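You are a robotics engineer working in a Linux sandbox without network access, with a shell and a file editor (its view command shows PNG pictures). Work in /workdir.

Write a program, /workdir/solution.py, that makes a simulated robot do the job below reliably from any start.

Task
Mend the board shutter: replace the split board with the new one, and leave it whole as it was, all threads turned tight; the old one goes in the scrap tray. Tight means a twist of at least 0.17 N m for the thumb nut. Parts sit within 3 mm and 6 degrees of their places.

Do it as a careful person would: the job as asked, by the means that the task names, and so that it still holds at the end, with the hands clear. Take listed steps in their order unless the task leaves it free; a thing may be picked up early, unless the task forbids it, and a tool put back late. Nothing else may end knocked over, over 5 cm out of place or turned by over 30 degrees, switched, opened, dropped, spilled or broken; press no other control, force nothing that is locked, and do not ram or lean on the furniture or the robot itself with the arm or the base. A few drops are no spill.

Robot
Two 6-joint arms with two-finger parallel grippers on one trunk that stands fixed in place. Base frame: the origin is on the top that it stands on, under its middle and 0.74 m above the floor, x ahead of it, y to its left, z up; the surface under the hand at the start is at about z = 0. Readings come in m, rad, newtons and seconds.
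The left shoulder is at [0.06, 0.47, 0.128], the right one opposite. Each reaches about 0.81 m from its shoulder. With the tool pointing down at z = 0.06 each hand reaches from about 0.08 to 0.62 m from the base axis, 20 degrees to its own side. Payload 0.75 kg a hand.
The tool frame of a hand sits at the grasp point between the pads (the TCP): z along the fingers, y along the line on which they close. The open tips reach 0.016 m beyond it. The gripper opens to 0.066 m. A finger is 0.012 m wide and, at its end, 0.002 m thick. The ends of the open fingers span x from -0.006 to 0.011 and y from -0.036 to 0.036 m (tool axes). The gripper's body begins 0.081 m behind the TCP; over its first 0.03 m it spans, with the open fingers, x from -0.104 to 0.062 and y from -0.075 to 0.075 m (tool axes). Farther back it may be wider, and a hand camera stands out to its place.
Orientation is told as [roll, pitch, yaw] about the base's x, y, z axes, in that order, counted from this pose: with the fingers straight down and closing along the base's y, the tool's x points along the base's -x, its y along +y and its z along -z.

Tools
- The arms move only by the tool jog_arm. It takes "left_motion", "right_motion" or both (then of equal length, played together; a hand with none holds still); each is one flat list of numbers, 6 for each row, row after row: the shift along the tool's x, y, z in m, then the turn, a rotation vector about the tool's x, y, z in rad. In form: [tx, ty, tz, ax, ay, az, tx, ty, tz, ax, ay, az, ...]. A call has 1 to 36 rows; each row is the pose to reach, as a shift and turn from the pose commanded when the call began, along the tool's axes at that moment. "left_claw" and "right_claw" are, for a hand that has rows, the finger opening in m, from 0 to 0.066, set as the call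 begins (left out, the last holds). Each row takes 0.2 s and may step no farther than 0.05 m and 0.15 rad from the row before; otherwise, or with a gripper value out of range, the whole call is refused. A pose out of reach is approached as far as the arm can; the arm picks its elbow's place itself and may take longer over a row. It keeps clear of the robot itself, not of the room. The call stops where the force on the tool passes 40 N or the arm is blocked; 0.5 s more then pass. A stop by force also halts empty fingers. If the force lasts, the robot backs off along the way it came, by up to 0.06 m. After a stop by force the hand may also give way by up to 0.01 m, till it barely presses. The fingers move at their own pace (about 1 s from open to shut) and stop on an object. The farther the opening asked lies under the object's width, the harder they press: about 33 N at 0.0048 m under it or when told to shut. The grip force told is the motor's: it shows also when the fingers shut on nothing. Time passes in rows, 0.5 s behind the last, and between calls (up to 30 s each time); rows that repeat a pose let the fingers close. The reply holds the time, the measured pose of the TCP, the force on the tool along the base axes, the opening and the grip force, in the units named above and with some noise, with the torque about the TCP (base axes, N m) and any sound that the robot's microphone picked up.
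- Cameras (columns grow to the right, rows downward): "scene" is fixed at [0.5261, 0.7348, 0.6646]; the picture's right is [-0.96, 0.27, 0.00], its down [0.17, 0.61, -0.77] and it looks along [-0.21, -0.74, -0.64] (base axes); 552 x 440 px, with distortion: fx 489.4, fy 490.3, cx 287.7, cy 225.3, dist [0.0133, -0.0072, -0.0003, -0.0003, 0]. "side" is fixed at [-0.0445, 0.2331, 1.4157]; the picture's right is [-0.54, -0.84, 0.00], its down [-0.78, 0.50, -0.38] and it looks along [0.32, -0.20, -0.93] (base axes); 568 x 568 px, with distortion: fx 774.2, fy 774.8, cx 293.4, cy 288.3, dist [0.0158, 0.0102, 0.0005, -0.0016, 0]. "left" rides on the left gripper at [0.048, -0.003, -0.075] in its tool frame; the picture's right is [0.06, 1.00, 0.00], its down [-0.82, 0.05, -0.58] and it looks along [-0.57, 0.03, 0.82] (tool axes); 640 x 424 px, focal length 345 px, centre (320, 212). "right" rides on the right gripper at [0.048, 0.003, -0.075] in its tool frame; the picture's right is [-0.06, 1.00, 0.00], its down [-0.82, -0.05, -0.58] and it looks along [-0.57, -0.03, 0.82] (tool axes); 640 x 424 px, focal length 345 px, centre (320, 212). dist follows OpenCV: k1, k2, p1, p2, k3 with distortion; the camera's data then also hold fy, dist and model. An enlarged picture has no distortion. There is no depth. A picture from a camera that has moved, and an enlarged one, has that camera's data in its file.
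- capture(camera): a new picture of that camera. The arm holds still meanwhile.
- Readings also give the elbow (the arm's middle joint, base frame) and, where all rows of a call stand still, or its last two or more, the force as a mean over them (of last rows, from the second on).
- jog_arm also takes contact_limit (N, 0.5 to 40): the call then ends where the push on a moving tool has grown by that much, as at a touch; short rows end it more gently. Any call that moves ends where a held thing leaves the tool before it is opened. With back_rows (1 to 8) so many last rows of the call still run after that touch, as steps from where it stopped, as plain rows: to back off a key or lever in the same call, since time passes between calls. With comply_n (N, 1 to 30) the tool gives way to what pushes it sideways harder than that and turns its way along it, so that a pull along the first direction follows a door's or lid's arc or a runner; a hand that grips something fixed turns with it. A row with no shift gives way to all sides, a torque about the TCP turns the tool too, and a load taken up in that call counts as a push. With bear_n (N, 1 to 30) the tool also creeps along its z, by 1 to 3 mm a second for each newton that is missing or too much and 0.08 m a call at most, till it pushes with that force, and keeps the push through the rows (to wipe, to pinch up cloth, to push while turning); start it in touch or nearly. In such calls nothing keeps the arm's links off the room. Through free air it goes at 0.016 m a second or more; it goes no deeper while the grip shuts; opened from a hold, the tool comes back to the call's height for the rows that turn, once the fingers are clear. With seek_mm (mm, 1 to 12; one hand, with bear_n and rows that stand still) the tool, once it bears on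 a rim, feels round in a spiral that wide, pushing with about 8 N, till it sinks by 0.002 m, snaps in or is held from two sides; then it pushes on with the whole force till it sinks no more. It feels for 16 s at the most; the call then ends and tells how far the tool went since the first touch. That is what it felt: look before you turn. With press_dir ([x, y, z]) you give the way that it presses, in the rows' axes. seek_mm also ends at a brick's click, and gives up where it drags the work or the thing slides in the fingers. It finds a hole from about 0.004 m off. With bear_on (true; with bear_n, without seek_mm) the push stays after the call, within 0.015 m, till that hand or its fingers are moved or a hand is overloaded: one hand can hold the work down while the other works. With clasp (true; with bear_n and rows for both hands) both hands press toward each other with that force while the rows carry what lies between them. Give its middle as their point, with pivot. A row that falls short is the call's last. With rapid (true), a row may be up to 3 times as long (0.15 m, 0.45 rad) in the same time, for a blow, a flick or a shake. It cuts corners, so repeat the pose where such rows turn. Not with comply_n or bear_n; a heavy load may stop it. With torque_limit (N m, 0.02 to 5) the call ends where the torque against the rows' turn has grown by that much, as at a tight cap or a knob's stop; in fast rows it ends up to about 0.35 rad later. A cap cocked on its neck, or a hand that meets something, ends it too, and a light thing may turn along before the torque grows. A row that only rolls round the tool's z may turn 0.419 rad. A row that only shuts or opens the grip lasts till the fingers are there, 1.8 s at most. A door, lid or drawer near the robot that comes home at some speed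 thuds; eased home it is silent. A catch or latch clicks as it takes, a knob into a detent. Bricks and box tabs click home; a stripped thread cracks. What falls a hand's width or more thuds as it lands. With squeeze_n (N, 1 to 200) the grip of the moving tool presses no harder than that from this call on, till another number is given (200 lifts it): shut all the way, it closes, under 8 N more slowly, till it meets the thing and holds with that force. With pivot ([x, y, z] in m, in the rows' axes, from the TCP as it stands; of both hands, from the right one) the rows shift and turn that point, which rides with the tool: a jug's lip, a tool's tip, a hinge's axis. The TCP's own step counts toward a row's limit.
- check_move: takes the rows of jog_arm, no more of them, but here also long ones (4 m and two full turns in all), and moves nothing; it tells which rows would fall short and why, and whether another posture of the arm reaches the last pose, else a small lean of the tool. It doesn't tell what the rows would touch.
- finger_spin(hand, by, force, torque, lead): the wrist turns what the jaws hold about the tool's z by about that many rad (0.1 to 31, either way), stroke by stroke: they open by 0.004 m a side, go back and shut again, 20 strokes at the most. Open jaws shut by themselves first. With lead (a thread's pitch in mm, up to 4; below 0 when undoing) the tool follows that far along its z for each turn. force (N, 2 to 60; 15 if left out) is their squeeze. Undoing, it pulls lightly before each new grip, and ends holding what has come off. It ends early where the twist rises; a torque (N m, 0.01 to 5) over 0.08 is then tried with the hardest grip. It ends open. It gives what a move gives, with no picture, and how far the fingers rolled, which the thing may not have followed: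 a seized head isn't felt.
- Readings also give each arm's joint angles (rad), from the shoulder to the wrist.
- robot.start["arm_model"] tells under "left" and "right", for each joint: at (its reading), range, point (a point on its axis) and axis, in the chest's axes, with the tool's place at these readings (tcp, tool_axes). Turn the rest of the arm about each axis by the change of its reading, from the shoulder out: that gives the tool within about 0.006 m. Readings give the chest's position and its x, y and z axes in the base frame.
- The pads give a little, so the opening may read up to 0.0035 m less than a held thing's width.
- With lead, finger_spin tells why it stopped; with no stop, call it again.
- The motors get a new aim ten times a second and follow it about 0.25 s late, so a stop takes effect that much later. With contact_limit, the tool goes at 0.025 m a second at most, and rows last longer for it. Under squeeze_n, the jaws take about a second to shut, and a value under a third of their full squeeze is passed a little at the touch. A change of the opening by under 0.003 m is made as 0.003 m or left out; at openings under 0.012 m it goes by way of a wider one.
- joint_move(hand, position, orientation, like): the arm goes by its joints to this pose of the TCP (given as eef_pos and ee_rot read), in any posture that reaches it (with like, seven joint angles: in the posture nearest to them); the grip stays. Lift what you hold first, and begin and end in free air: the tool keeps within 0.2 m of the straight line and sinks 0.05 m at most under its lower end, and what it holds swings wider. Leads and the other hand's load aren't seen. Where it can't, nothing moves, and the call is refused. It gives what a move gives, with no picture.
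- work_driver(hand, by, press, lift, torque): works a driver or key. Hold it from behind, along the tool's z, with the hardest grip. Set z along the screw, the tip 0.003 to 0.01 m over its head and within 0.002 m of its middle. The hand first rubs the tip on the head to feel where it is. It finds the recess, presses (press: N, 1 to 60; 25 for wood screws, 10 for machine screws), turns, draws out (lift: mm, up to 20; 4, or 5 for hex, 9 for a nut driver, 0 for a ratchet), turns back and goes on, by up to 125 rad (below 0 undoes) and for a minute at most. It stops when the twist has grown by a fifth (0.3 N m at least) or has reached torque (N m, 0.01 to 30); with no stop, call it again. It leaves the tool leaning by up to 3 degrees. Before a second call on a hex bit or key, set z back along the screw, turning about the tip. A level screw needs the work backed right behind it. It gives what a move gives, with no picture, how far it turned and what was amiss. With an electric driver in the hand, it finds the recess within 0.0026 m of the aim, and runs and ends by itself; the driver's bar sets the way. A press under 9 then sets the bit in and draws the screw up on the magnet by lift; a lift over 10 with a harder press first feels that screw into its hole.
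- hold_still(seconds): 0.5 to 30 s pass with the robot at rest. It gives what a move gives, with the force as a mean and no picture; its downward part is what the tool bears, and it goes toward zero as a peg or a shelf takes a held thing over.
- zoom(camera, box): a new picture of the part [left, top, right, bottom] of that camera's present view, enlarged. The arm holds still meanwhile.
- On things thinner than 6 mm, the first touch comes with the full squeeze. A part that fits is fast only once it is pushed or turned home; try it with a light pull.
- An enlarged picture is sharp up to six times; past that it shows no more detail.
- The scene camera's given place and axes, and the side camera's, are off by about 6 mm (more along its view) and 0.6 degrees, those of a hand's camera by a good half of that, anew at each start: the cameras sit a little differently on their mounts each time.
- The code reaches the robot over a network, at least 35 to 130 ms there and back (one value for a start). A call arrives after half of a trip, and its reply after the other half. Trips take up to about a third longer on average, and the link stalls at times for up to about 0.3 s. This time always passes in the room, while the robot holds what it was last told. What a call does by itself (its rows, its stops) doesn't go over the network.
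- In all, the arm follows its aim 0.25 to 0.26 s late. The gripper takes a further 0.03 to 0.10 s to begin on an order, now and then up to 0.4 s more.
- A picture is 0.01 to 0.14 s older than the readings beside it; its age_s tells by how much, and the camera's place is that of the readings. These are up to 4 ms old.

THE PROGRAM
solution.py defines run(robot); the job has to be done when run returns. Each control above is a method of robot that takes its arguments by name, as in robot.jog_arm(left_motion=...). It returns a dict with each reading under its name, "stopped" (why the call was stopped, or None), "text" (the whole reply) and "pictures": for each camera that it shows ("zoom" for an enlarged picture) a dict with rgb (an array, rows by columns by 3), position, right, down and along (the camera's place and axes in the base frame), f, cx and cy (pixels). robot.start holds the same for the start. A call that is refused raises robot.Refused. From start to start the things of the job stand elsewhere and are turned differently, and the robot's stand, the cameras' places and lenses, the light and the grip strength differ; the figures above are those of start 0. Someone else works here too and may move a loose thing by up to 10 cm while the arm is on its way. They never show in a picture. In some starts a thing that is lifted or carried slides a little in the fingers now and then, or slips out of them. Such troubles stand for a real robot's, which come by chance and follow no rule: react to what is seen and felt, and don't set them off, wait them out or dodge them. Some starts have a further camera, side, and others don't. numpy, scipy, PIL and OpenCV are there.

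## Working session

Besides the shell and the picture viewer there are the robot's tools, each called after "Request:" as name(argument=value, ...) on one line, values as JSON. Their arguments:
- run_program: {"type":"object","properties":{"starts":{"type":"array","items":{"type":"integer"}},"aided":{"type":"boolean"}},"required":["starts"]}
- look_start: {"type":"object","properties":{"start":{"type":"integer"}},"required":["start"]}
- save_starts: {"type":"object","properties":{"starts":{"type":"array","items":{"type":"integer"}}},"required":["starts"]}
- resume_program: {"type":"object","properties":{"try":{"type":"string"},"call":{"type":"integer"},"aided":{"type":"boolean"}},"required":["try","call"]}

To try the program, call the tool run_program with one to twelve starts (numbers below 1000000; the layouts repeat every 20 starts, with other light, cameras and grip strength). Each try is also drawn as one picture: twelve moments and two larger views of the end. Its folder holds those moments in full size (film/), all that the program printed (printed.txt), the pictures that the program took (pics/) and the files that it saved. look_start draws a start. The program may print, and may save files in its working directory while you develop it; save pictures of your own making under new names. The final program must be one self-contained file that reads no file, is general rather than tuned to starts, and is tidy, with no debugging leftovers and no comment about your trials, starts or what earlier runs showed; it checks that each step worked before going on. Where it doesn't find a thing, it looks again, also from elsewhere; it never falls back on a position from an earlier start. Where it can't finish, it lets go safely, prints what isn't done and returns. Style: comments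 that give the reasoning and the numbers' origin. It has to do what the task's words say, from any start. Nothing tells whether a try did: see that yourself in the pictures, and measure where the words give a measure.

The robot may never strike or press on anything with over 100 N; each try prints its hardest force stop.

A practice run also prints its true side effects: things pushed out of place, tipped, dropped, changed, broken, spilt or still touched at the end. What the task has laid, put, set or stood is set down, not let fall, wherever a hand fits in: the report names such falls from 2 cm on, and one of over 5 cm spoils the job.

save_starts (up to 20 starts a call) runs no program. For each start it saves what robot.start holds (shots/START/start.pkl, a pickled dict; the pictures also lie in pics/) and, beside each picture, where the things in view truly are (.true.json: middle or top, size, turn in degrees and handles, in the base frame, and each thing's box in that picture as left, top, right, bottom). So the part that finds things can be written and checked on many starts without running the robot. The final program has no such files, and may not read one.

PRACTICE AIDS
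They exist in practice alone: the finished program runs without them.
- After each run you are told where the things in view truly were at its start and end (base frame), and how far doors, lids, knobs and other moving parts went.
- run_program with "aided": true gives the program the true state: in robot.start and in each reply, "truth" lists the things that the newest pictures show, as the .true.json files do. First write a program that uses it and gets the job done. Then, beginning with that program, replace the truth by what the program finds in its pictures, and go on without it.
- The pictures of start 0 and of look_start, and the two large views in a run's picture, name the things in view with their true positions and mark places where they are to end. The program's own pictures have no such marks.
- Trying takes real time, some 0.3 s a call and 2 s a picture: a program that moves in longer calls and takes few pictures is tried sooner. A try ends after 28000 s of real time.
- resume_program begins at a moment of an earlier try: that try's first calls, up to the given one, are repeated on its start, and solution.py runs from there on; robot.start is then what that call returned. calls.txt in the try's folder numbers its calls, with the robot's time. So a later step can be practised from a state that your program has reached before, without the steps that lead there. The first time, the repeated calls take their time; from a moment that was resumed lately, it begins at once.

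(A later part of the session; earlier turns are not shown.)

```bash
cd /workdir; cat > /tmp/l.py <<'E'
import pickle, json, glob
for s in range(20):
    d=pickle.load(open(f'shots/{s}/start.pkl','rb'))
    print('=====',s,list(d['pictures']), 'L',d['left_eef_pos'],'R',d['right_eef_pos'],'chest',d['chest position'],d['chest axes'][0], d['arm_model']['left']['point'][0])
    for c in ('scene','side'):
        if c in d['pictures']: print('   ',c,d['pictures'][c]['position'],d['pictures'][c]['f'],d['pictures'][c]['rgb'].shape)
    seen={}
    for f in glob.glob(f'shots/{s}/pics/*.true.json'):
        for t in json.load(open(f))['things']:
            seen[(t['name'],tuple(t.get('centre',t.get('top'))))]=t
    for k in sorted(seen):
        t=seen[k]; print('  ',k,t['size'],t['yaw'])
E
python3 /tmp/l.py
```

```text
===== 0 ['scene', 'right', 'left', 'side'] L [0.3423, 0.0849, 0.2335] R [0.2904, -0.2021, 0.3145] chest [0.0001, -0.0001, 0.1278] [1.0, 0.0004, 0.0] [0.06, 0.47, -0.048]
    scene [0.5261 0.7348 0.6646] 489.4 (440, 552, 3)
    side [-0.0445  0.2331  1.4157] 774.2 (568, 568, 3)
   ('board shutter', (0.3, -0.055, 0.036)) [0.34, 0.197, 0.047] -90.0
   ('leaflet', (0.631, -0.045, 0.133)) [0.42, 0.193, 0.265] -90.0
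   ('new board', (0.471, -0.275, 0.031)) [0.34, 0.055, 0.014] -90.0
   ('nut dish', (0.3, -0.365, 0.019)) [0.12, 0.12, 0.014] -90.0
   ('repair jig board', (0.346, -0.055, 0.012)) [0.9, 0.36, 0.024] -90.0
   ('scrap', (0.47, 0.18, 0.016)) [0.379, 0.094] -90.0
   ('scrap tray', (0.47, 0.18, 0.027)) [0.385, 0.1, 0.03] -90.0
   ('split board', (0.3, -0.055, 0.037)) [0.34, 0.055, 0.014] -90.0
   ('strap hinge', (0.289, -0.16, 0.053)) [0.034, 0.234, 0.018] -90.0
   ('strap hinge', (0.289, 0.05, 0.053)) [0.034, 0.234, 0.018] -90.0
   ('thumb nut', (0.229, -0.16, 0.056)) [0.025, 0.025, 0.016] -90.0
   ('thumb nut', (0.229, 0.05, 0.056)) [0.025, 0.025, 0.016] -90.0
   ('thumb nut', (0.371, -0.16, 0.056)) [0.025, 0.025, 0.016] -90.0
   ('thumb nut', (0.371, 0.05, 0.056)) [0.025, 0.025, 0.016] -90.0
===== 1 ['scene', 'right', 'left', 'side'] L [0.3468, 0.0638, 0.2335] R [0.3501, -0.2271, 0.2361] chest [0.0001, -0.0, 0.1281] [1.0, 0.0, 0.0] [0.06, 0.47, -0.048]
    scene [-0.2693  0.5749  1.191 ] 609.7 (440, 552, 3)
    side [-0.4577  0.9296  0.627 ] 774.2 (568, 568, 3)
   ('board shutter', (0.3, -0.055, 0.036)) [0.34, 0.197, 0.047] -90.0
   ('leaflet', (0.629, -0.092, 0.133)) [0.42, 0.193, 0.265] -91.0
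   ('new board', (0.471, -0.275, 0.031)) [0.34, 0.055, 0.014] -90.0
   ('nut dish', (0.3, -0.365, 0.019)) [0.12, 0.12, 0.014] -90.0
   ('repair jig board', (0.346, -0.055, 0.012)) [0.9, 0.36, 0.024] -90.0
   ('scrap', (0.47, 0.18, 0.016)) [0.379, 0.094] -90.0
   ('scrap tray', (0.47, 0.18, 0.027)) [0.385, 0.1, 0.03] -90.0
   ('split board', (0.3, -0.055, 0.037)) [0.34, 0.055, 0.014] -90.0
   ('strap hinge', (0.289, -0.16, 0.053)) [0.034, 0.234, 0.018] -90.0
   ('strap hinge', (0.289, 0.05, 0.053)) [0.034, 0.234, 0.018] -90.0
   ('thumb nut', (0.229, -0.16, 0.056)) [0.025, 0.025, 0.016] -90.0
   ('thumb nut', (0.229, 0.05, 0.056)) [0.025, 0.025, 0.016] -90.0
   ('thumb nut', (0.371, -0.16, 0.056)) [0.025, 0.025, 0.016] -90.0
   ('thumb nut', (0.371, 0.05, 0.056)) [0.025, 0.025, 0.016] -90.0
===== 2 ['scene', 'right', 'left', 'side'] L [0.3214, 0.1462, 0.2346] R [0.308, -0.1731, 0.2646] chest [0.0001, -0.0001, 0.1281] [1.0, 0.0004, 0.0] [0.06, 0.47, -0.048]
    scene [-0.3477  0.6289  1.1447] 609.7 (440, 552, 3)
    side [-0.3037  1.0744  0.6451] 774.2 (568, 568, 3)
   ('board shutter', (0.3, -0.005, 0.036)) [0.34, 0.197, 0.047] -90.0
   ('leaflet', (0.626, -0.005, 0.133)) [0.42, 0.193, 0.265] -90.0
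   ('new board', (0.471, -0.225, 0.031)) [0.34, 0.055, 0.014] -90.0
   ('nut dish', (0.3, -0.315, 0.019)) [0.12, 0.12, 0.014] -90.0
   ('repair jig board', (0.346, -0.005, 0.012)) [0.9, 0.36, 0.024] -90.0
   ('scrap', (0.47, 0.23, 0.016)) [0.379, 0.094] -90.0
   ('scrap tray', (0.47, 0.23, 0.027)) [0.385, 0.1, 0.03] -90.0
   ('split board', (0.3, -0.005, 0.037)) [0.34, 0.055, 0.014] -90.0
   ('strap hinge', (0.289, -0.11, 0.053)) [0.034, 0.234, 0.018] -90.0
   ('strap hinge', (0.289, 0.1, 0.053)) [0.034, 0.234, 0.018] -90.0
   ('thumb nut', (0.229, -0.11, 0.056)) [0.025, 0.025, 0.016] -90.0
   ('thumb nut', (0.229, 0.1, 0.056)) [0.025, 0.025, 0.016] -90.0
   ('thumb nut', (0.371, -0.11, 0.056)) [0.025, 0.025, 0.016] -90.0
   ('thumb nut', (0.371, 0.1, 0.056)) [0.025, 0.025, 0.016] -90.0
===== 3 ['scene', 'right', 'left', 'side'] L [0.3403, 0.0919, 0.2343] R [0.2805, -0.2162, 0.3123] chest [-0.0001, -0.0001, 0.128] [1.0, 0.0, 0.0] [0.06, 0.47, -0.048]
    scene [0.4398 0.717  0.7294] 477.1 (440, 552, 3)
    side [-0.3479  0.6102  0.4737] 774.2 (568, 568, 3)
   ('board shutter', (0.3, -0.055, 0.036)) [0.34, 0.197, 0.047] -90.0
   ('leaflet', (0.626, -0.055, 0.133)) [0.42, 0.193, 0.265] -90.0
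   ('new board', (0.471, -0.275, 0.031)) [0.34, 0.055, 0.014] -90.0
   ('nut dish', (0.3, -0.365, 0.019)) [0.12, 0.12, 0.014] -90.0
   ('repair jig board', (0.346, -0.055, 0.012)) [0.9, 0.36, 0.024] -90.0
   ('scrap', (0.47, 0.18, 0.016)) [0.379, 0.094] -90.0
   ('scrap tray', (0.47, 0.18, 0.027)) [0.385, 0.1, 0.03] -90.0
   ('split board', (0.3, -0.055, 0.037)) [0.34, 0.055, 0.014] -90.0
   ('strap hinge', (0.289, -0.16, 0.053)) [0.034, 0.234, 0.018] -90.0
   ('strap hinge', (0.289, 0.05, 0.053)) [0.034, 0.234, 0.018] -90.0
   ('thumb nut', (0.229, -0.16, 0.056)) [0.025, 0.025, 0.016] -90.0
   ('thumb nut', (0.229, 0.05, 0.056)) [0.025, 0.025, 0.016] -90.0
   ('thumb nut', (0.371, -0.16, 0.056)) [0.025, 0.025, 0.016] -90.0
   ('thumb nut', (0.371, 0.05, 0.056)) [0.025, 0.025, 0.016] -90.0
===== 4 ['scene', 'right', 'left', 'side'] L [0.3409, 0.0938, 0.2644] R [0.3056, -0.1772, 0.2805] chest [0.0, -0.0001, 0.128] [1.0, 0.0004, 0.0] [0.06, 0.47, -0.048]
    scene [0.469  0.7664 0.7202] 479.0 (440, 552, 3)
    side [-0.125   0.8007  0.5155] 602.7 (568, 568, 3)
   ('board shutter', (0.3, -0.005, 0.036)) [0.34, 0.197, 0.047] -90.0
   ('leaflet', (0.626, -0.005, 0.133)) [0.42, 0.193, 0.265] -90.0
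   ('new board', (0.471, -0.225, 0.031)) [0.34, 0.055, 0.014] -90.0
   ('nut dish', (0.3, -0.315, 0.019)) [0.12, 0.12, 0.014] -90.0
   ('repair jig board', (0.346, -0.005, 0.012)) [0.9, 0.36, 0.024] -90.0
   ('scrap', (0.47, 0.23, 0.016)) [0.379, 0.094] -90.0
   ('scrap tray', (0.47, 0.23, 0.027)) [0.385, 0.1, 0.03] -90.0
   ('split board', (0.3, -0.005, 0.037)) [0.34, 0.055, 0.014] -90.0
   ('strap hinge', (0.289, -0.11, 0.053)) [0.034, 0.234, 0.018] -90.0
   ('strap hinge', (0.289, 0.1, 0.053)) [0.034, 0.234, 0.018] -90.0
   ('thumb nut', (0.229, -0.11, 0.056)) [0.025, 0.025, 0.016] -90.0
   ('thumb nut', (0.229, 0.1, 0.056)) [0.025, 0.025, 0.016] -90.0
   ('thumb nut', (0.371, -0.11, 0.056)) [0.025, 0.025, 0.016] -90.0
   ('thumb nut', (0.371, 0.1, 0.056)) [0.025, 0.025, 0.016] -90.0
===== 5 ['scene', 'right', 'left', 'side'] L [0.3427, 0.0824, 0.2335] R [0.4136, -0.3179, 0.2353] chest [-0.0001, 0.0001, 0.1279] [1.0, 0.0, 0.0] [0.06, 0.47, -0.048]
    scene [-0.2117  0.5362  0.7614] 580.8 (440, 552, 3)
    side [0.5895 0.8106 0.4407] 714.2 (568, 568, 3)
   ('board shutter', (0.3, -0.055, 0.036)) [0.34, 0.197, 0.047] -90.0
   ('leaflet', (0.626, -0.055, 0.133)) [0.42, 0.193, 0.265] -90.0
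   ('new board', (0.471, -0.275, 0.031)) [0.34, 0.055, 0.014] -90.0
   ('nut dish', (0.3, -0.365, 0.019)) [0.12, 0.12, 0.014] -90.0
   ('repair jig board', (0.346, -0.055, 0.012)) [0.9, 0.36, 0.024] -90.0
   ('scrap', (0.47, 0.18, 0.016)) [0.379, 0.094] -90.0
   ('scrap tray', (0.47, 0.18, 0.027)) [0.385, 0.1, 0.03] -90.0
   ('split board', (0.3, -0.055, 0.037)) [0.34, 0.055, 0.014] -90.0
   ('strap hinge', (0.289, -0.16, 0.053)) [0.034, 0.234, 0.018] -90.0
   ('strap hinge', (0.289, 0.05, 0.053)) [0.034, 0.234, 0.018] -90.0
   ('thumb nut', (0.229, -0.16, 0.056)) [0.025, 0.025, 0.016] -90.0
   ('thumb nut', (0.229, 0.05, 0.056)) [0.025, 0.025, 0.016] -90.0
   ('thumb nut', (0.371, -0.16, 0.056)) [0.025, 0.025, 0.016] -90.0
   ('thumb nut', (0.371, 0.05, 0.056)) [0.025, 0.025, 0.016] -90.0
===== 6 ['scene', 'right', 'left', 'side'] L [0.3503, 0.0429, 0.2349] R [0.3004, -0.1873, 0.2728] chest [-0.0, 0.0, 0.1279] [1.0, 0.0004, 0.0] [0.06, 0.47, -0.048]
    scene [0.5916 0.9495 0.9613] 609.7 (440, 552, 3)
    side [0.0437 0.0573 1.1036] 677.4 (568, 568, 3)
   ('board shutter', (0.3, -0.055, 0.036)) [0.34, 0.197, 0.047] -90.0
   ('leaflet', (0.626, -0.055, 0.133)) [0.42, 0.193, 0.265] -90.0
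   ('new board', (0.471, -0.275, 0.031)) [0.34, 0.055, 0.014] -90.0
   ('nut dish', (0.3, -0.365, 0.019)) [0.12, 0.12, 0.014] -90.0
   ('repair jig board', (0.346, -0.055, 0.012)) [0.9, 0.36, 0.024] -90.0
   ('scrap', (0.47, 0.18, 0.016)) [0.379, 0.094] -90.0
   ('scrap tray', (0.47, 0.18, 0.027)) [0.385, 0.1, 0.03] -90.0
   ('split board', (0.3, -0.055, 0.037)) [0.34, 0.055, 0.014] -90.0
   ('strap hinge', (0.289, -0.16, 0.053)) [0.034, 0.234, 0.018] -90.0
   ('strap hinge', (0.289, 0.05, 0.053)) [0.034, 0.234, 0.018] -90.0
   ('thumb nut', (0.229, -0.16, 0.056)) [0.025, 0.025, 0.016] -90.0
   ('thumb nut', (0.229, 0.05, 0.056)) [0.025, 0.025, 0.016] -90.0
   ('thumb nut', (0.371, -0.16, 0.056)) [0.025, 0.025, 0.016] -90.0
   ('thumb nut', (0.371, 0.05, 0.056)) [0.025, 0.025, 0.016] -90.0
===== 7 ['scene', 'right', 'left', 'side'] L [0.2775, 0.0807, 0.27] R [0.2917, -0.2011, 0.2905] chest [-0.0, 0.0001, 0.128] [1.0, 0.0004, 0.0] [0.06, 0.47, -0.048]
    scene [-0.2855  0.494   1.231 ] 609.7 (440, 552, 3)
    side [0.585  0.8198 0.4128] 711.1 (568, 568, 3)
   ('board shutter', (0.3, -0.055, 0.036)) [0.34, 0.197, 0.047] -90.0
   ('leaflet', (0.626, -0.055, 0.133)) [0.42, 0.193, 0.265] -90.0
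   ('new board', (0.471, -0.275, 0.031)) [0.34, 0.055, 0.014] -90.0
   ('nut dish', (0.3, -0.365, 0.019)) [0.12, 0.12, 0.014] -90.0
   ('repair jig board', (0.346, -0.055, 0.012)) [0.9, 0.36, 0.024] -90.0
   ('scrap', (0.47, 0.18, 0.016)) [0.379, 0.094] -90.0
   ('scrap tray', (0.47, 0.18, 0.027)) [0.385, 0.1, 0.03] -90.0
   ('split board', (0.3, -0.055, 0.037)) [0.34, 0.055, 0.014] -90.0
   ('strap hinge', (0.289, -0.16, 0.053)) [0.034, 0.234, 0.018] -90.0
   ('strap hinge', (0.289, 0.05, 0.053)) [0.034, 0.234, 0.018] -90.0
   ('thumb nut', (0.229, -0.16, 0.056)) [0.025, 0.025, 0.016] -90.0
   ('thumb nut', (0.229, 0.05, 0.056)) [0.025, 0.025, 0.016] -90.0
   ('thumb nut', (0.371, -0.16, 0.056)) [0.025, 0.025, 0.016] -90.0
   ('thumb nut', (0.371, 0.05, 0.056)) [0.025, 0.025, 0.016] -90.0
===== 8 ['scene', 'right', 'left', 'side'] L [0.2785, 0.0763, 0.2721] R [0.2832, -0.2131, 0.2978] chest [-0.0001, 0.0001, 0.1281] [1.0, 0.0, 0.0] [0.06, 0.47, -0.048]
    scene [-0.1835 -0.5184  0.8632] 609.7 (440, 552, 3)
    side [-1.0987  2.2704  0.9507] 774.2 (568, 568, 3)
   ('board shutter', (0.3, -0.055, 0.036)) [0.34, 0.197, 0.047] -90.0
   ('leaflet', (0.626, -0.055, 0.133)) [0.42, 0.193, 0.265] -90.0
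   ('new board', (0.471, -0.275, 0.031)) [0.34, 0.055, 0.014] -90.0
   ('nut dish', (0.3, -0.365, 0.019)) [0.12, 0.12, 0.014] -90.0
   ('repair jig board', (0.346, -0.055, 0.012)) [0.9, 0.36, 0.024] -90.0
   ('scrap', (0.47, 0.18, 0.016)) [0.379, 0.094] -90.0
   ('scrap tray', (0.47, 0.18, 0.027)) [0.385, 0.1, 0.03] -90.0
   ('split board', (0.3, -0.055, 0.037)) [0.34, 0.055, 0.014] -90.0
   ('strap hinge', (0.289, -0.16, 0.053)) [0.034, 0.234, 0.018] -90.0
   ('strap hinge', (0.289, 0.05, 0.053)) [0.034, 0.234, 0.018] -90.0
   ('thumb nut', (0.229, -0.16, 0.056)) [0.025, 0.025, 0.016] -90.0
   ('thumb nut', (0.229, 0.05, 0.056)) [0.025, 0.025, 0.016] -90.0
   ('thumb nut', (0.371, -0.16, 0.056)) [0.025, 0.025, 0.016] -90.0
   ('thumb nut', (0.371, 0.05, 0.056)) [0.025, 0.025, 0.016] -90.0
===== 9 ['scene', 'right', 'left', 'side'] L [0.3425, 0.0846, 0.234] R [0.3385, -0.2452, 0.2357] chest [-0.0, -0.0, 0.1281] [1.0, 0.0, 0.0] [0.06, 0.47, -0.048]
    scene [-0.113   0.6994  1.1823] 609.7 (440, 552, 3)
    side [0.5769 0.8335 0.3626] 752.0 (568, 568, 3)
   ('board shutter', (0.3, -0.055, 0.036)) [0.34, 0.197, 0.047] -90.0
   ('leaflet', (0.626, -0.055, 0.133)) [0.42, 0.193, 0.265] -90.0
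   ('new board', (0.471, -0.275, 0.031)) [0.34, 0.055, 0.014] -90.0
   ('nut dish', (0.3, -0.365, 0.019)) [0.12, 0.12, 0.014] -90.0
   ('repair jig board', (0.346, -0.055, 0.012)) [0.9, 0.36, 0.024] -90.0
   ('scrap', (0.47, 0.18, 0.016)) [0.379, 0.094] -90.0
   ('scrap tray', (0.47, 0.18, 0.027)) [0.385, 0.1, 0.03] -90.0
   ('split board', (0.3, -0.055, 0.037)) [0.34, 0.055, 0.014] -90.0
   ('strap hinge', (0.289, -0.16, 0.053)) [0.034, 0.234, 0.018] -90.0
   ('strap hinge', (0.289, 0.05, 0.053)) [0.034, 0.234, 0.018] -90.0
   ('thumb nut', (0.229, -0.16, 0.056)) [0.025, 0.025, 0.016] -90.0
   ('thumb nut', (0.229, 0.05, 0.056)) [0.025, 0.025, 0.016] -90.0
   ('thumb nut', (0.371, -0.16, 0.056)) [0.025, 0.025, 0.016] -90.0
   ('thumb nut', (0.371, 0.05, 0.056)) [0.025, 0.025, 0.016] -90.0
===== 10 ['scene', 'right', 'left', 'side'] L [0.3481, 0.0567, 0.2334] R [0.2934, -0.1978, 0.2783] chest [-0.0, 0.0002, 0.128] [1.0, 0.0004, 0.0] [0.06, 0.47, -0.048]
    scene [-0.1028  0.7291  1.1633] 609.7 (440, 552, 3)
    side [-0.28    1.095   0.4647] 774.2 (568, 568, 3)
   ('board shutter', (0.3, -0.055, 0.036)) [0.34, 0.197, 0.047] -90.0
   ('leaflet', (0.626, -0.055, 0.133)) [0.42, 0.193, 0.265] -90.0
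   ('new board', (0.471, -0.275, 0.031)) [0.34, 0.055, 0.014] -90.0
   ('nut dish', (0.3, -0.365, 0.019)) [0.12, 0.12, 0.014] -90.0
   ('repair jig board', (0.346, -0.055, 0.012)) [0.9, 0.36, 0.024] -90.0
   ('scrap', (0.47, 0.18, 0.016)) [0.379, 0.094] -90.0
   ('scrap tray', (0.47, 0.18, 0.027)) [0.385, 0.1, 0.03] -90.0
   ('split board', (0.3, -0.055, 0.037)) [0.34, 0.055, 0.014] -90.0
   ('strap hinge', (0.289, -0.16, 0.053)) [0.034, 0.234, 0.018] -90.0
   ('strap hinge', (0.289, 0.05, 0.053)) [0.034, 0.234, 0.018] -90.0
   ('thumb nut', (0.229, -0.16, 0.056)) [0.025, 0.025, 0.016] -90.0
   ('thumb nut', (0.229, 0.05, 0.056)) [0.025, 0.025, 0.016] -90.0
   ('thumb nut', (0.371, -0.16, 0.056)) [0.025, 0.025, 0.016] -90.0
   ('thumb nut', (0.371, 0.05, 0.056)) [0.025, 0.025, 0.016] -90.0
===== 11 ['scene', 'right', 'left', 'side'] L [0.3393, 0.0965, 0.2338] R [0.311, -0.167, 0.2648] chest [0.0002, 0.0, 0.128] [1.0, 0.0004, 0.0] [0.06, 0.47, -0.048]
    scene [0.5371 0.9573 0.9719] 609.7 (440, 552, 3)
    side [-0.0568 -0.2165  1.0589] 658.6 (568, 568, 3)
   ('board shutter', (0.3, -0.055, 0.036)) [0.34, 0.197, 0.047] -90.0
   ('leaflet', (0.626, -0.055, 0.133)) [0.42, 0.193, 0.265] -90.0
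   ('new board', (0.471, -0.275, 0.031)) [0.34, 0.055, 0.014] -90.0
   ('nut dish', (0.3, -0.365, 0.019)) [0.12, 0.12, 0.014] -90.0
   ('repair jig board', (0.346, -0.055, 0.012)) [0.9, 0.36, 0.024] -90.0
   ('scrap', (0.47, 0.18, 0.016)) [0.379, 0.094] -90.0
   ('scrap tray', (0.47, 0.18, 0.027)) [0.385, 0.1, 0.03] -90.0
   ('split board', (0.3, -0.055, 0.037)) [0.34, 0.055, 0.014] -90.0
   ('strap hinge', (0.289, -0.16, 0.053)) [0.034, 0.234, 0.018] -90.0
   ('strap hinge', (0.289, 0.05, 0.053)) [0.034, 0.234, 0.018] -90.0
   ('thumb nut', (0.229, -0.16, 0.056)) [0.025, 0.025, 0.016] -90.0
   ('thumb nut', (0.229, 0.05, 0.056)) [0.025, 0.025, 0.016] -90.0
   ('thumb nut', (0.371, -0.16, 0.056)) [0.025, 0.025, 0.016] -90.0
   ('thumb nut', (0.371, 0.05, 0.056)) [0.025, 0.025, 0.016] -90.0
===== 12 ['scene', 'right', 'left', 'side'] L [0.3433, 0.0824, 0.2338] R [0.3552, -0.2195, 0.2357] chest [-0.0, 0.0001, 0.128] [1.0, 0.0, 0.0] [0.06, 0.47, -0.048]
    scene [-0.0691  0.4518  0.9225] 609.7 (440, 552, 3)
    side [-0.2927  1.0837  0.4848] 774.2 (568, 568, 3)
   ('board shutter', (0.3, -0.055, 0.036)) [0.34, 0.197, 0.047] -90.0
   ('leaflet', (0.626, -0.055, 0.133)) [0.42, 0.193, 0.265] -90.0
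   ('new board', (0.471, -0.275, 0.031)) [0.34, 0.055, 0.014] -90.0
   ('nut dish', (0.3, -0.365, 0.019)) [0.12, 0.12, 0.014] -90.0
   ('repair jig board', (0.346, -0.055, 0.012)) [0.9, 0.36, 0.024] -90.0
   ('scrap', (0.47, 0.18, 0.016)) [0.379, 0.094] -90.0
   ('scrap tray', (0.47, 0.18, 0.027)) [0.385, 0.1, 0.03] -90.0
   ('split board', (0.3, -0.055, 0.037)) [0.34, 0.055, 0.014] -90.0
   ('strap hinge', (0.289, -0.16, 0.053)) [0.034, 0.234, 0.018] -90.0
   ('strap hinge', (0.289, 0.05, 0.053)) [0.034, 0.234, 0.018] -90.0
   ('thumb nut', (0.229, -0.16, 0.056)) [0.025, 0.025, 0.016] -90.0
   ('thumb nut', (0.229, 0.05, 0.056)) [0.025, 0.025, 0.016] -90.0
   ('thumb nut', (0.371, -0.16, 0.056)) [0.025, 0.025, 0.016] -90.0
   ('thumb nut', (0.371, 0.05, 0.056)) [0.025, 0.025, 0.016] -90.0
===== 13 ['scene', 'right', 'left', 'side'] L [0.2869, 0.0328, 0.2677] R [0.3094, -0.1709, 0.2752] chest [0.0001, -0.0001, 0.1279] [1.0, 0.0004, 0.0] [0.06, 0.47, -0.048]
    scene [-0.1113  0.3833  0.9443] 603.3 (440, 552, 3)
    side [0.2434 0.8661 0.4468] 733.6 (568, 568, 3)
   ('board shutter', (0.3, -0.055, 0.036)) [0.34, 0.197, 0.047] -90.0
   ('leaflet', (0.626, -0.055, 0.133)) [0.42, 0.193, 0.265] -90.0
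   ('new board', (0.471, -0.275, 0.031)) [0.34, 0.055, 0.014] -90.0
   ('nut dish', (0.3, -0.365, 0.019)) [0.12, 0.12, 0.014] -90.0
   ('repair jig board', (0.346, -0.055, 0.012)) [0.9, 0.36, 0.024] -90.0
   ('scrap', (0.47, 0.18, 0.016)) [0.379, 0.094] -90.0
   ('scrap tray', (0.47, 0.18, 0.027)) [0.385, 0.1, 0.03] -90.0
   ('split board', (0.3, -0.055, 0.037)) [0.34, 0.055, 0.014] -90.0
   ('strap hinge', (0.289, -0.16, 0.053)) [0.034, 0.234, 0.018] -90.0
   ('strap hinge', (0.289, 0.05, 0.053)) [0.034, 0.234, 0.018] -90.0
   ('thumb nut', (0.229, -0.16, 0.056)) [0.025, 0.025, 0.016] -90.0
   ('thumb nut', (0.229, 0.05, 0.056)) [0.025, 0.025, 0.016] -90.0
   ('thumb nut', (0.371, -0.16, 0.056)) [0.025, 0.025, 0.016] -90.0
   ('thumb nut', (0.371, 0.05, 0.056)) [0.025, 0.025, 0.016] -90.0
===== 14 ['scene', 'right', 'left', 'side'] L [0.3368, 0.1069, 0.2336] R [0.3053, -0.1772, 0.2653] chest [0.0001, -0.0, 0.128] [1.0, 0.0004, 0.0] [0.06, 0.47, -0.048]
    scene [-0.326   0.6024  0.534 ] 557.4 (440, 552, 3)
    side [0.3018 0.8378 0.5334] 692.0 (568, 568, 3)
   ('board shutter', (0.3, -0.055, 0.036)) [0.34, 0.197, 0.047] -90.0
   ('leaflet', (0.626, -0.055, 0.133)) [0.42, 0.193, 0.265] -90.0
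   ('new board', (0.471, -0.275, 0.031)) [0.34, 0.055, 0.014] -90.0
   ('nut dish', (0.3, -0.365, 0.019)) [0.12, 0.12, 0.014] -90.0
   ('repair jig board', (0.346, -0.055, 0.012)) [0.9, 0.36, 0.024] -90.0
   ('scrap', (0.47, 0.18, 0.016)) [0.379, 0.094] -90.0
   ('scrap tray', (0.47, 0.18, 0.027)) [0.385, 0.1, 0.03] -90.0
   ('split board', (0.3, -0.055, 0.037)) [0.34, 0.055, 0.014] -90.0
   ('strap hinge', (0.289, -0.16, 0.053)) [0.034, 0.234, 0.018] -90.0
   ('strap hinge', (0.289, 0.05, 0.053)) [0.034, 0.234, 0.018] -90.0
   ('thumb nut', (0.229, -0.16, 0.056)) [0.025, 0.025, 0.016] -90.0
   ('thumb nut', (0.229, 0.05, 0.056)) [0.025, 0.025, 0.016] -90.0
   ('thumb nut', (0.371, -0.16, 0.056)) [0.025, 0.025, 0.016] -90.0
   ('thumb nut', (0.371, 0.05, 0.056)) [0.025, 0.025, 0.016] -90.0
===== 15 ['scene', 'right', 'left', 'side'] L [0.3442, 0.0741, 0.2334] R [0.2956, -0.1935, 0.2845] chest [-0.0001, 0.0001, 0.1278] [1.0, 0.0, 0.0] [0.06, 0.47, -0.048]
    scene [-0.3178  0.5946  1.1534] 609.7 (440, 552, 3)
    side [-0.2938  1.0765  0.5098] 774.2 (568, 568, 3)
   ('board shutter', (0.3, -0.055, 0.036)) [0.34, 0.197, 0.047] -90.0
   ('leaflet', (0.626, -0.055, 0.133)) [0.42, 0.193, 0.265] -90.0
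   ('new board', (0.471, -0.275, 0.031)) [0.34, 0.055, 0.014] -90.0
   ('nut dish', (0.3, -0.365, 0.019)) [0.12, 0.12, 0.014] -90.0
   ('repair jig board', (0.346, -0.055, 0.012)) [0.9, 0.36, 0.024] -90.0
   ('scrap', (0.47, 0.18, 0.016)) [0.379, 0.094] -90.0
   ('scrap tray', (0.47, 0.18, 0.027)) [0.385, 0.1, 0.03] -90.0
   ('split board', (0.3, -0.055, 0.037)) [0.34, 0.055, 0.014] -90.0
   ('strap hinge', (0.289, -0.16, 0.053)) [0.034, 0.234, 0.018] -90.0
   ('strap hinge', (0.289, 0.05, 0.053)) [0.034, 0.234, 0.018] -90.0
   ('thumb nut', (0.229, -0.16, 0.056)) [0.025, 0.025, 0.016] -90.0
   ('thumb nut', (0.229, 0.05, 0.056)) [0.025, 0.025, 0.016] -90.0
   ('thumb nut', (0.371, -0.16, 0.056)) [0.025, 0.025, 0.016] -90.0
   ('thumb nut', (0.371, 0.05, 0.056)) [0.025, 0.025, 0.016] -90.0
===== 16 ['scene', 'right', 'left', 'side'] L [0.3496, 0.0472, 0.233] R [0.3062, -0.1765, 0.2742] chest [-0.0001, 0.0, 0.1282] [1.0, 0.0, 0.0] [0.06, 0.47, -0.048]
    scene [-0.0837  0.5729  0.8154] 609.7 (440, 552, 3)
    side [-0.1574  0.2005  1.3895] 774.2 (568, 568, 3)
   ('board shutter', (0.3, -0.055, 0.036)) [0.34, 0.197, 0.047] -90.0
   ('leaflet', (0.626, -0.055, 0.133)) [0.42, 0.193, 0.265] -90.0
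   ('new board', (0.471, -0.275, 0.031)) [0.34, 0.055, 0.014] -90.0
   ('nut dish', (0.3, -0.365, 0.019)) [0.12, 0.12, 0.014] -90.0
   ('repair jig board', (0.346, -0.055, 0.012)) [0.9, 0.36, 0.024] -90.0
   ('scrap', (0.47, 0.18, 0.016)) [0.379, 0.094] -90.0
   ('scrap tray', (0.47, 0.18, 0.027)) [0.385, 0.1, 0.03] -90.0
   ('split board', (0.3, -0.055, 0.037)) [0.34, 0.055, 0.014] -90.0
   ('strap hinge', (0.289, -0.16, 0.053)) [0.034, 0.234, 0.018] -90.0
   ('strap hinge', (0.289, 0.05, 0.053)) [0.034, 0.234, 0.018] -90.0
   ('thumb nut', (0.229, -0.16, 0.056)) [0.025, 0.025, 0.016] -90.0
   ('thumb nut', (0.229, 0.05, 0.056)) [0.025, 0.025, 0.016] -90.0
   ('thumb nut', (0.371, -0.16, 0.056)) [0.025, 0.025, 0.016] -90.0
   ('thumb nut', (0.371, 0.05, 0.056)) [0.025, 0.025, 0.016] -90.0
===== 17 ['scene', 'right', 'left', 'side'] L [0.3463, 0.0659, 0.2335] R [0.2934, -0.1978, 0.2955] chest [0.0001, -0.0, 0.1279] [1.0, 0.0004, 0.0] [0.06, 0.47, -0.048]
    scene [-0.3515  0.5469  1.1624] 609.7 (440, 552, 3)
    side [0.4834 0.7977 0.5685] 648.5 (568, 568, 3)
   ('board shutter', (0.3, -0.055, 0.036)) [0.34, 0.197, 0.047] -90.0
   ('leaflet', (0.626, -0.055, 0.133)) [0.42, 0.193, 0.265] -90.0
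   ('new board', (0.471, -0.275, 0.031)) [0.34, 0.055, 0.014] -90.0
   ('nut dish', (0.3, -0.365, 0.019)) [0.12, 0.12, 0.014] -90.0
   ('repair jig board', (0.346, -0.055, 0.012)) [0.9, 0.36, 0.024] -90.0
   ('scrap', (0.47, 0.18, 0.016)) [0.379, 0.094] -90.0
   ('scrap tray', (0.47, 0.18, 0.027)) [0.385, 0.1, 0.03] -90.0
   ('split board', (0.3, -0.055, 0.037)) [0.34, 0.055, 0.014] -90.0
   ('strap hinge', (0.289, -0.16, 0.053)) [0.034, 0.234, 0.018] -90.0
   ('strap hinge', (0.289, 0.05, 0.053)) [0.034, 0.234, 0.018] -90.0
   ('thumb nut', (0.229, -0.16, 0.056)) [0.025, 0.025, 0.016] -90.0
   ('thumb nut', (0.229, 0.05, 0.056)) [0.025, 0.025, 0.016] -90.0
   ('thumb nut', (0.371, -0.16, 0.056)) [0.025, 0.025, 0.016] -90.0
   ('thumb nut', (0.371, 0.05, 0.056)) [0.025, 0.025, 0.016] -90.0
===== 18 ['scene', 'right', 'left', 'side'] L [0.3379, 0.1016, 0.2341] R [0.292, -0.2004, 0.2924] chest [0.0001, 0.0002, 0.1281] [1.0, 0.0004, 0.0] [0.06, 0.47, -0.048]
    scene [0.4548 0.7679 0.6425] 493.5 (440, 552, 3)
    side [-0.2842  0.6238  0.5634] 572.4 (568, 568, 3)
   ('board shutter', (0.3, -0.055, 0.036)) [0.34, 0.197, 0.047] -90.0
   ('leaflet', (0.626, -0.055, 0.133)) [0.42, 0.193, 0.265] -90.0
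   ('new board', (0.471, -0.275, 0.031)) [0.34, 0.055, 0.014] -90.0
   ('nut dish', (0.3, -0.365, 0.019)) [0.12, 0.12, 0.014] -90.0
   ('repair jig board', (0.346, -0.055, 0.012)) [0.9, 0.36, 0.024] -90.0
   ('scrap', (0.47, 0.18, 0.016)) [0.379, 0.094] -90.0
   ('scrap tray', (0.47, 0.18, 0.027)) [0.385, 0.1, 0.03] -90.0
   ('split board', (0.3, -0.055, 0.037)) [0.34, 0.055, 0.014] -90.0
   ('strap hinge', (0.289, -0.16, 0.053)) [0.034, 0.234, 0.018] -90.0
   ('strap hinge', (0.289, 0.05, 0.053)) [0.034, 0.234, 0.018] -90.0
   ('thumb nut', (0.229, -0.16, 0.056)) [0.025, 0.025, 0.016] -90.0
   ('thumb nut', (0.229, 0.05, 0.056)) [0.025, 0.025, 0.016] -90.0
   ('thumb nut', (0.371, -0.16, 0.056)) [0.025, 0.025, 0.016] -90.0
   ('thumb nut', (0.371, 0.05, 0.056)) [0.025, 0.025, 0.016] -90.0
===== 19 ['scene', 'right', 'left', 'side'] L [0.3467, 0.0608, 0.2334] R [0.3041, -0.1805, 0.2971] chest [-0.0001, -0.0, 0.128] [1.0, 0.0004, 0.0] [0.06, 0.47, -0.048]
    scene [0.5306 0.7172 0.6912] 485.5 (440, 552, 3)
    side [-0.3744  0.5887  0.4623] 774.2 (568, 568, 3)
   ('board shutter', (0.3, -0.055, 0.036)) [0.34, 0.197, 0.047] -90.0
   ('leaflet', (0.626, -0.055, 0.133)) [0.42, 0.193, 0.265] -90.0
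   ('new board', (0.471, -0.275, 0.031)) [0.34, 0.055, 0.014] -90.0
   ('nut dish', (0.3, -0.365, 0.019)) [0.12, 0.12, 0.014] -90.0
   ('repair jig board', (0.346, -0.055, 0.012)) [0.9, 0.36, 0.024] -90.0
   ('scrap', (0.47, 0.18, 0.016)) [0.379, 0.094] -90.0
   ('scrap tray', (0.47, 0.18, 0.027)) [0.385, 0.1, 0.03] -90.0
   ('split board', (0.3, -0.055, 0.037)) [0.34, 0.055, 0.014] -90.0
   ('strap hinge', (0.289, -0.16, 0.053)) [0.034, 0.234, 0.018] -90.0
   ('strap hinge', (0.289, 0.05, 0.053)) [0.034, 0.234, 0.018] -90.0
   ('thumb nut', (0.229, -0.16, 0.056)) [0.025, 0.025, 0.016] -90.0
   ('thumb nut', (0.229, 0.05, 0.056)) [0.025, 0.025, 0.016] -90.0
   ('thumb nut', (0.371, -0.16, 0.056)) [0.025, 0.025, 0.016] -90.0
   ('thumb nut', (0.371, 0.05, 0.056)) [0.025, 0.025, 0.016] -90.0
```

```bash
cd /workdir; mkdir -p v; cat > /tmp/m.py <<'E'
import pickle, cv2, numpy as np
def ld(s): return pickle.load(open(f'shots/{s}/start.pkl','rb'))
for name,cam,ss in (('scene','scene',range(0,12)),('side','side',range(0,12)),('left','left',range(0,9)),('right','right',range(9))):
    ims=[ld(s)['pictures'][cam]['rgb'] for s in ss]
    n=4 if cam in('scene','side') else 3
    rows=[np.hstack(ims[i:i+n]) for i in range(0,len(ims),n)]
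    cv2.imwrite(f'v/m_{name}.png',np.vstack(rows)[:,:,::-1])
E
python3 /tmp/m.py
```

```text
(no output)
```

View /workdir/v/m_scene.png

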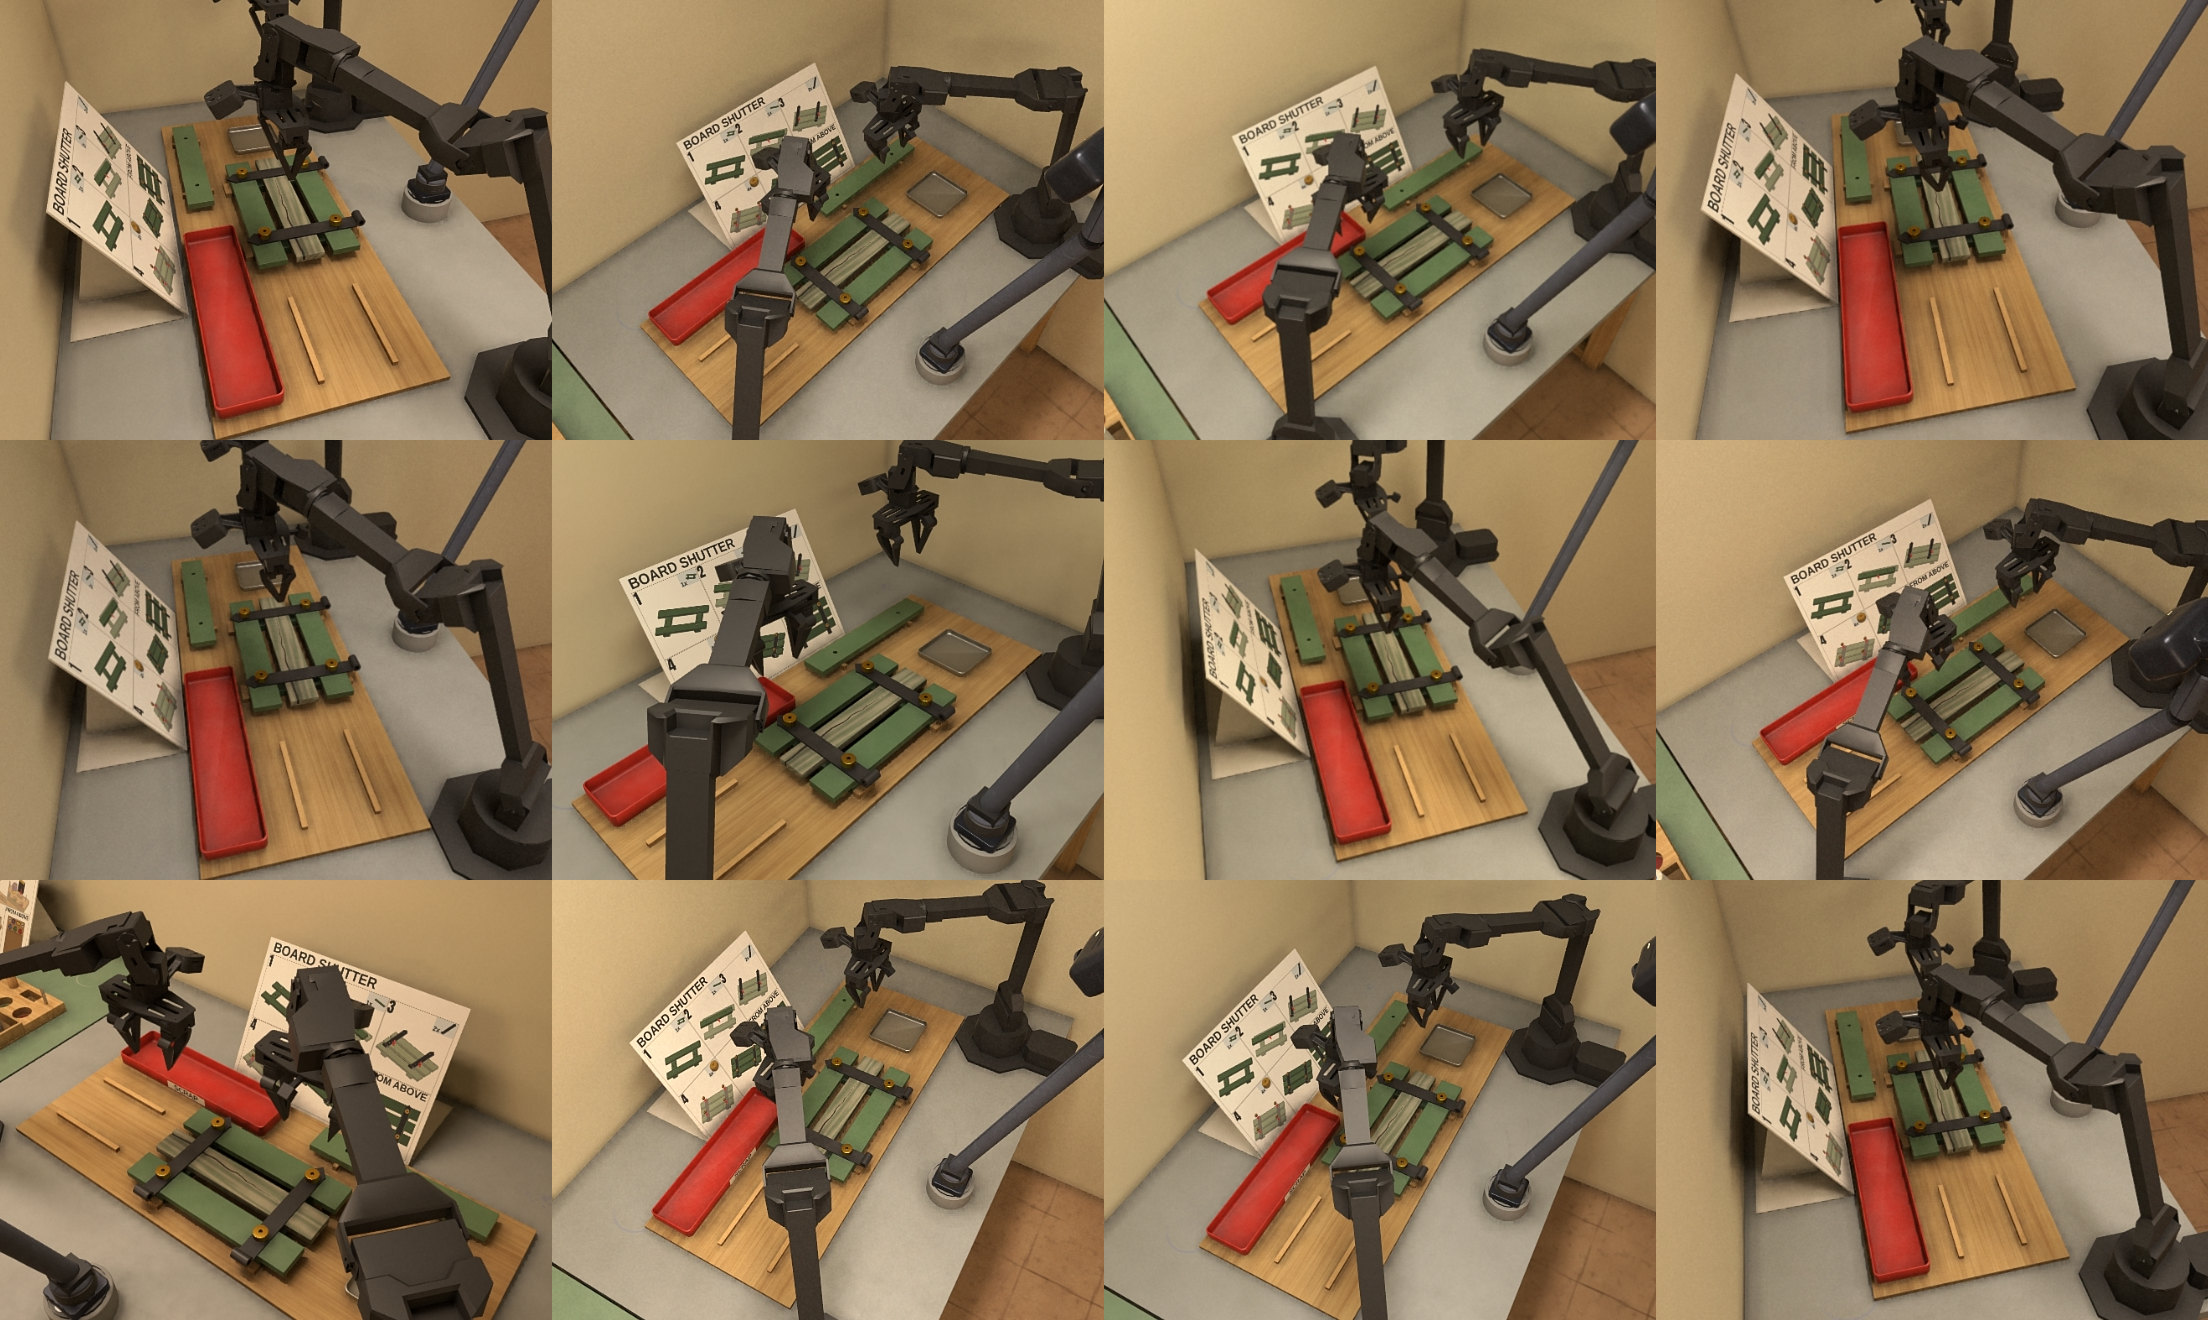

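View /workdir/v/m_right.png

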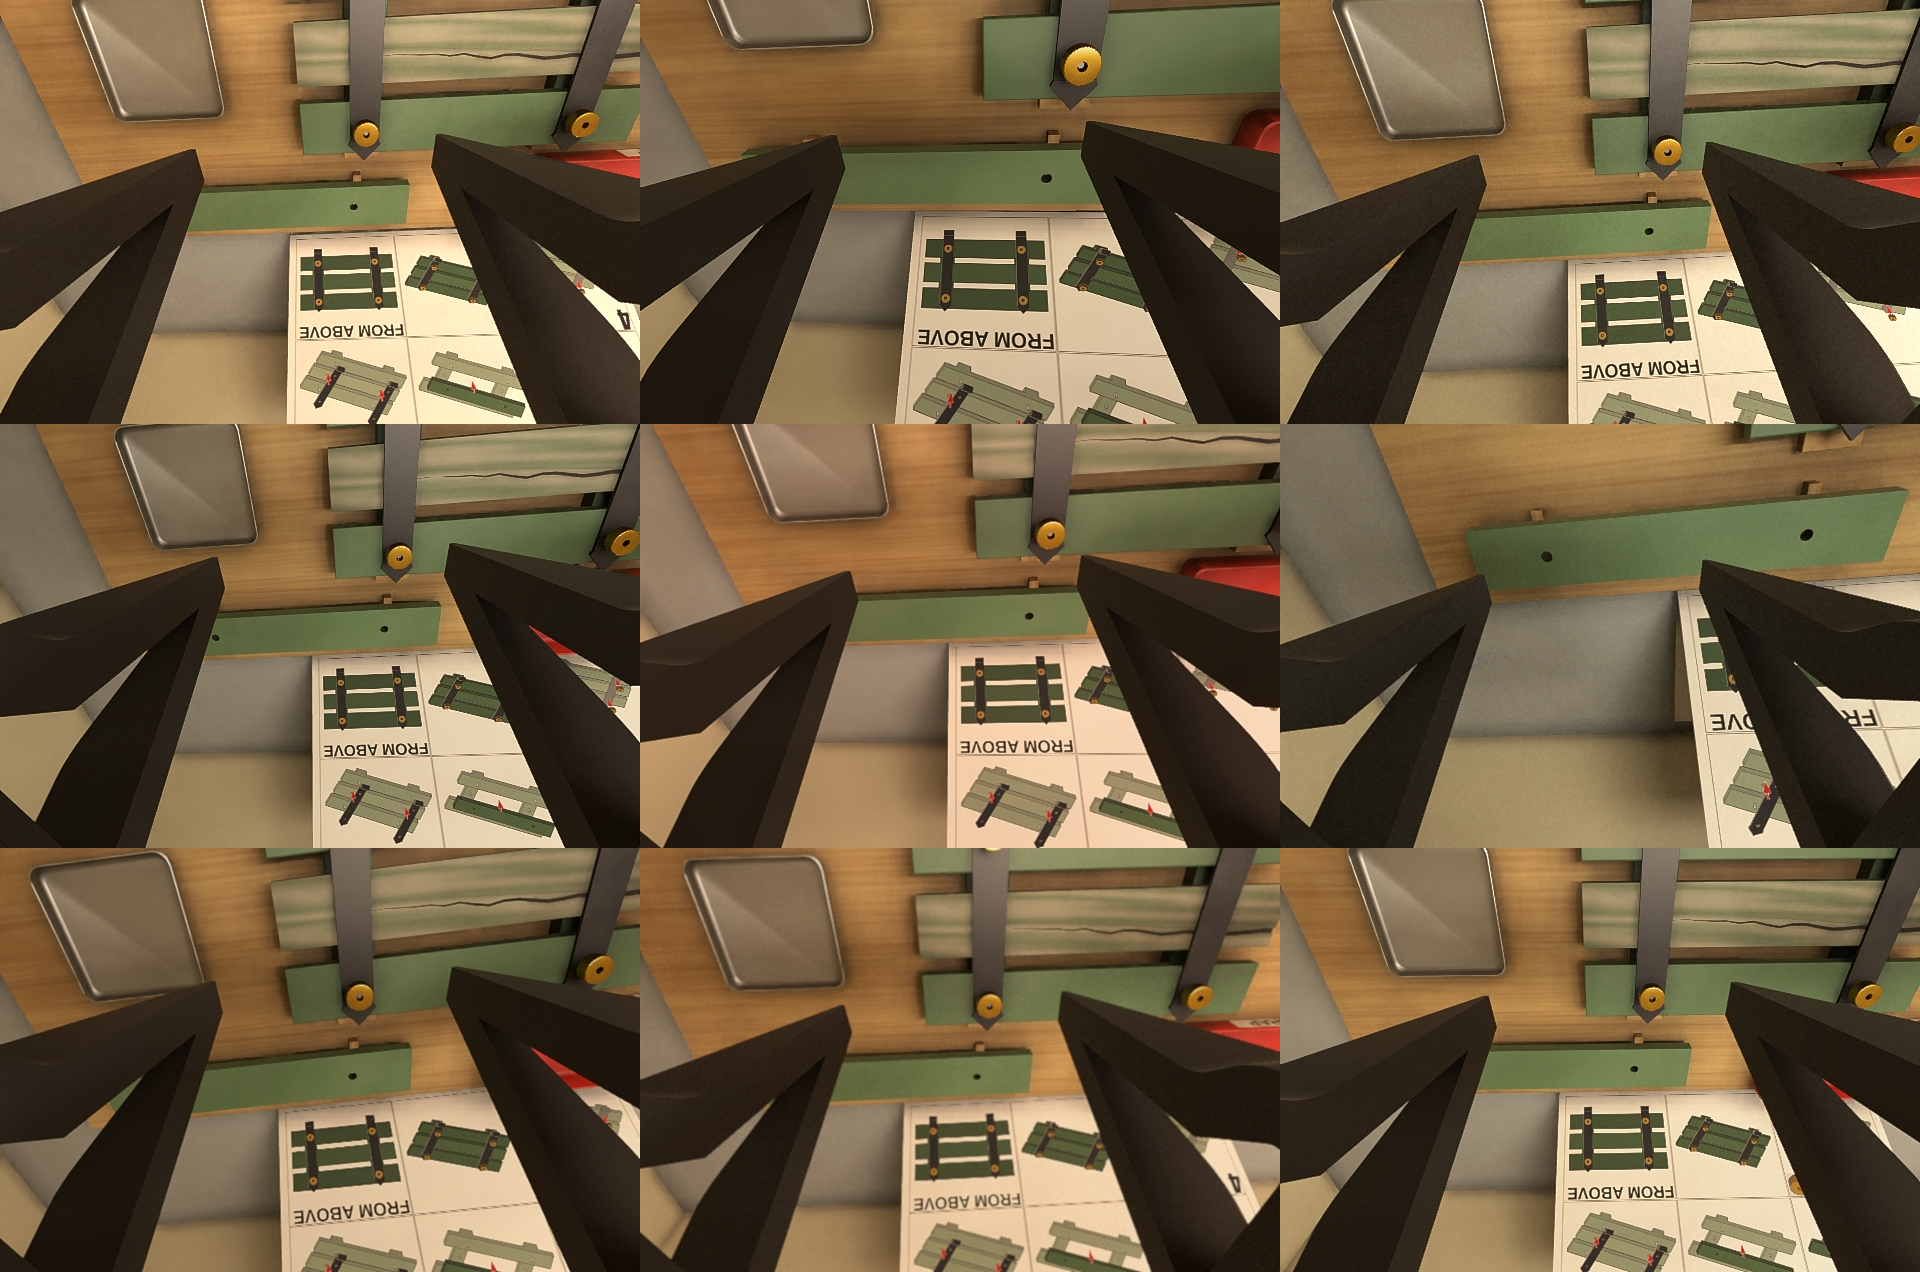

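```bash
cd /workdir; cat > solution.py <<'E'
import numpy as np, pickle
from scipy.spatial.transform import Rotation as Rot
R0=np.diag([-1.,1,-1])
def pose(r,h):
    return np.array(r[h+'_eef_pos']), Rot.from_euler('xyz',r[h+'_ee_rot']).as_matrix()@R0
def run(robot):
    r=robot.start
    def show(r):
        print(r['text'], list(r.get('pictures',{})), flush=True)
    cmd={h:pose(r,h) for h in('left','right')}
    def go(h,p,R,**k):
        p0,Q=cmd[h]
        d=Q.T@(np.array(p)-p0); w=Rot.from_matrix(Q.T@R).as_rotvec()
        n=int(max(np.linalg.norm(d)/0.03,np.linalg.norm(w)/0.12))+1
        rows=[np.r_[d,w]*(i+1)/n for i in range(n)]
        r=robot.jog_arm(**{h+'_motion':[float(x) for x in np.ravel(rows)]},**k)
        cmd[h]=(np.array(p),R)
        show(r); return r
    go('left',[0.25,0.3,0.25],R0)
    go('right',[0.25,-0.35,0.25],R0)
    show(robot.capture(camera='side'))
    show(robot.zoom(camera='side',box=[90,70,350,330]))
    show(robot.zoom(camera='side',box=[220,240,430,450]))
    show(robot.zoom(camera='scene',box=[215,140,385,276]))
    go('right',[0.25,-0.16,0.16],R0)
    show(robot.capture(camera='right'))
    go('right',[0.18,-0.16,0.12],R0)
    show(robot.capture(camera='right'))
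    go('right',[0.229,-0.16,0.10],R0)
    show(robot.capture(camera='right'))
    go('right',[0.33,-0.16,0.10],R0)
    show(robot.capture(camera='right'))
    go('right',[0.36,-0.05,0.25],Rot.from_euler('y',-0.6).as_matrix()@R0)
    show(robot.capture(camera='right'))
E
```

```text
(no output)
```

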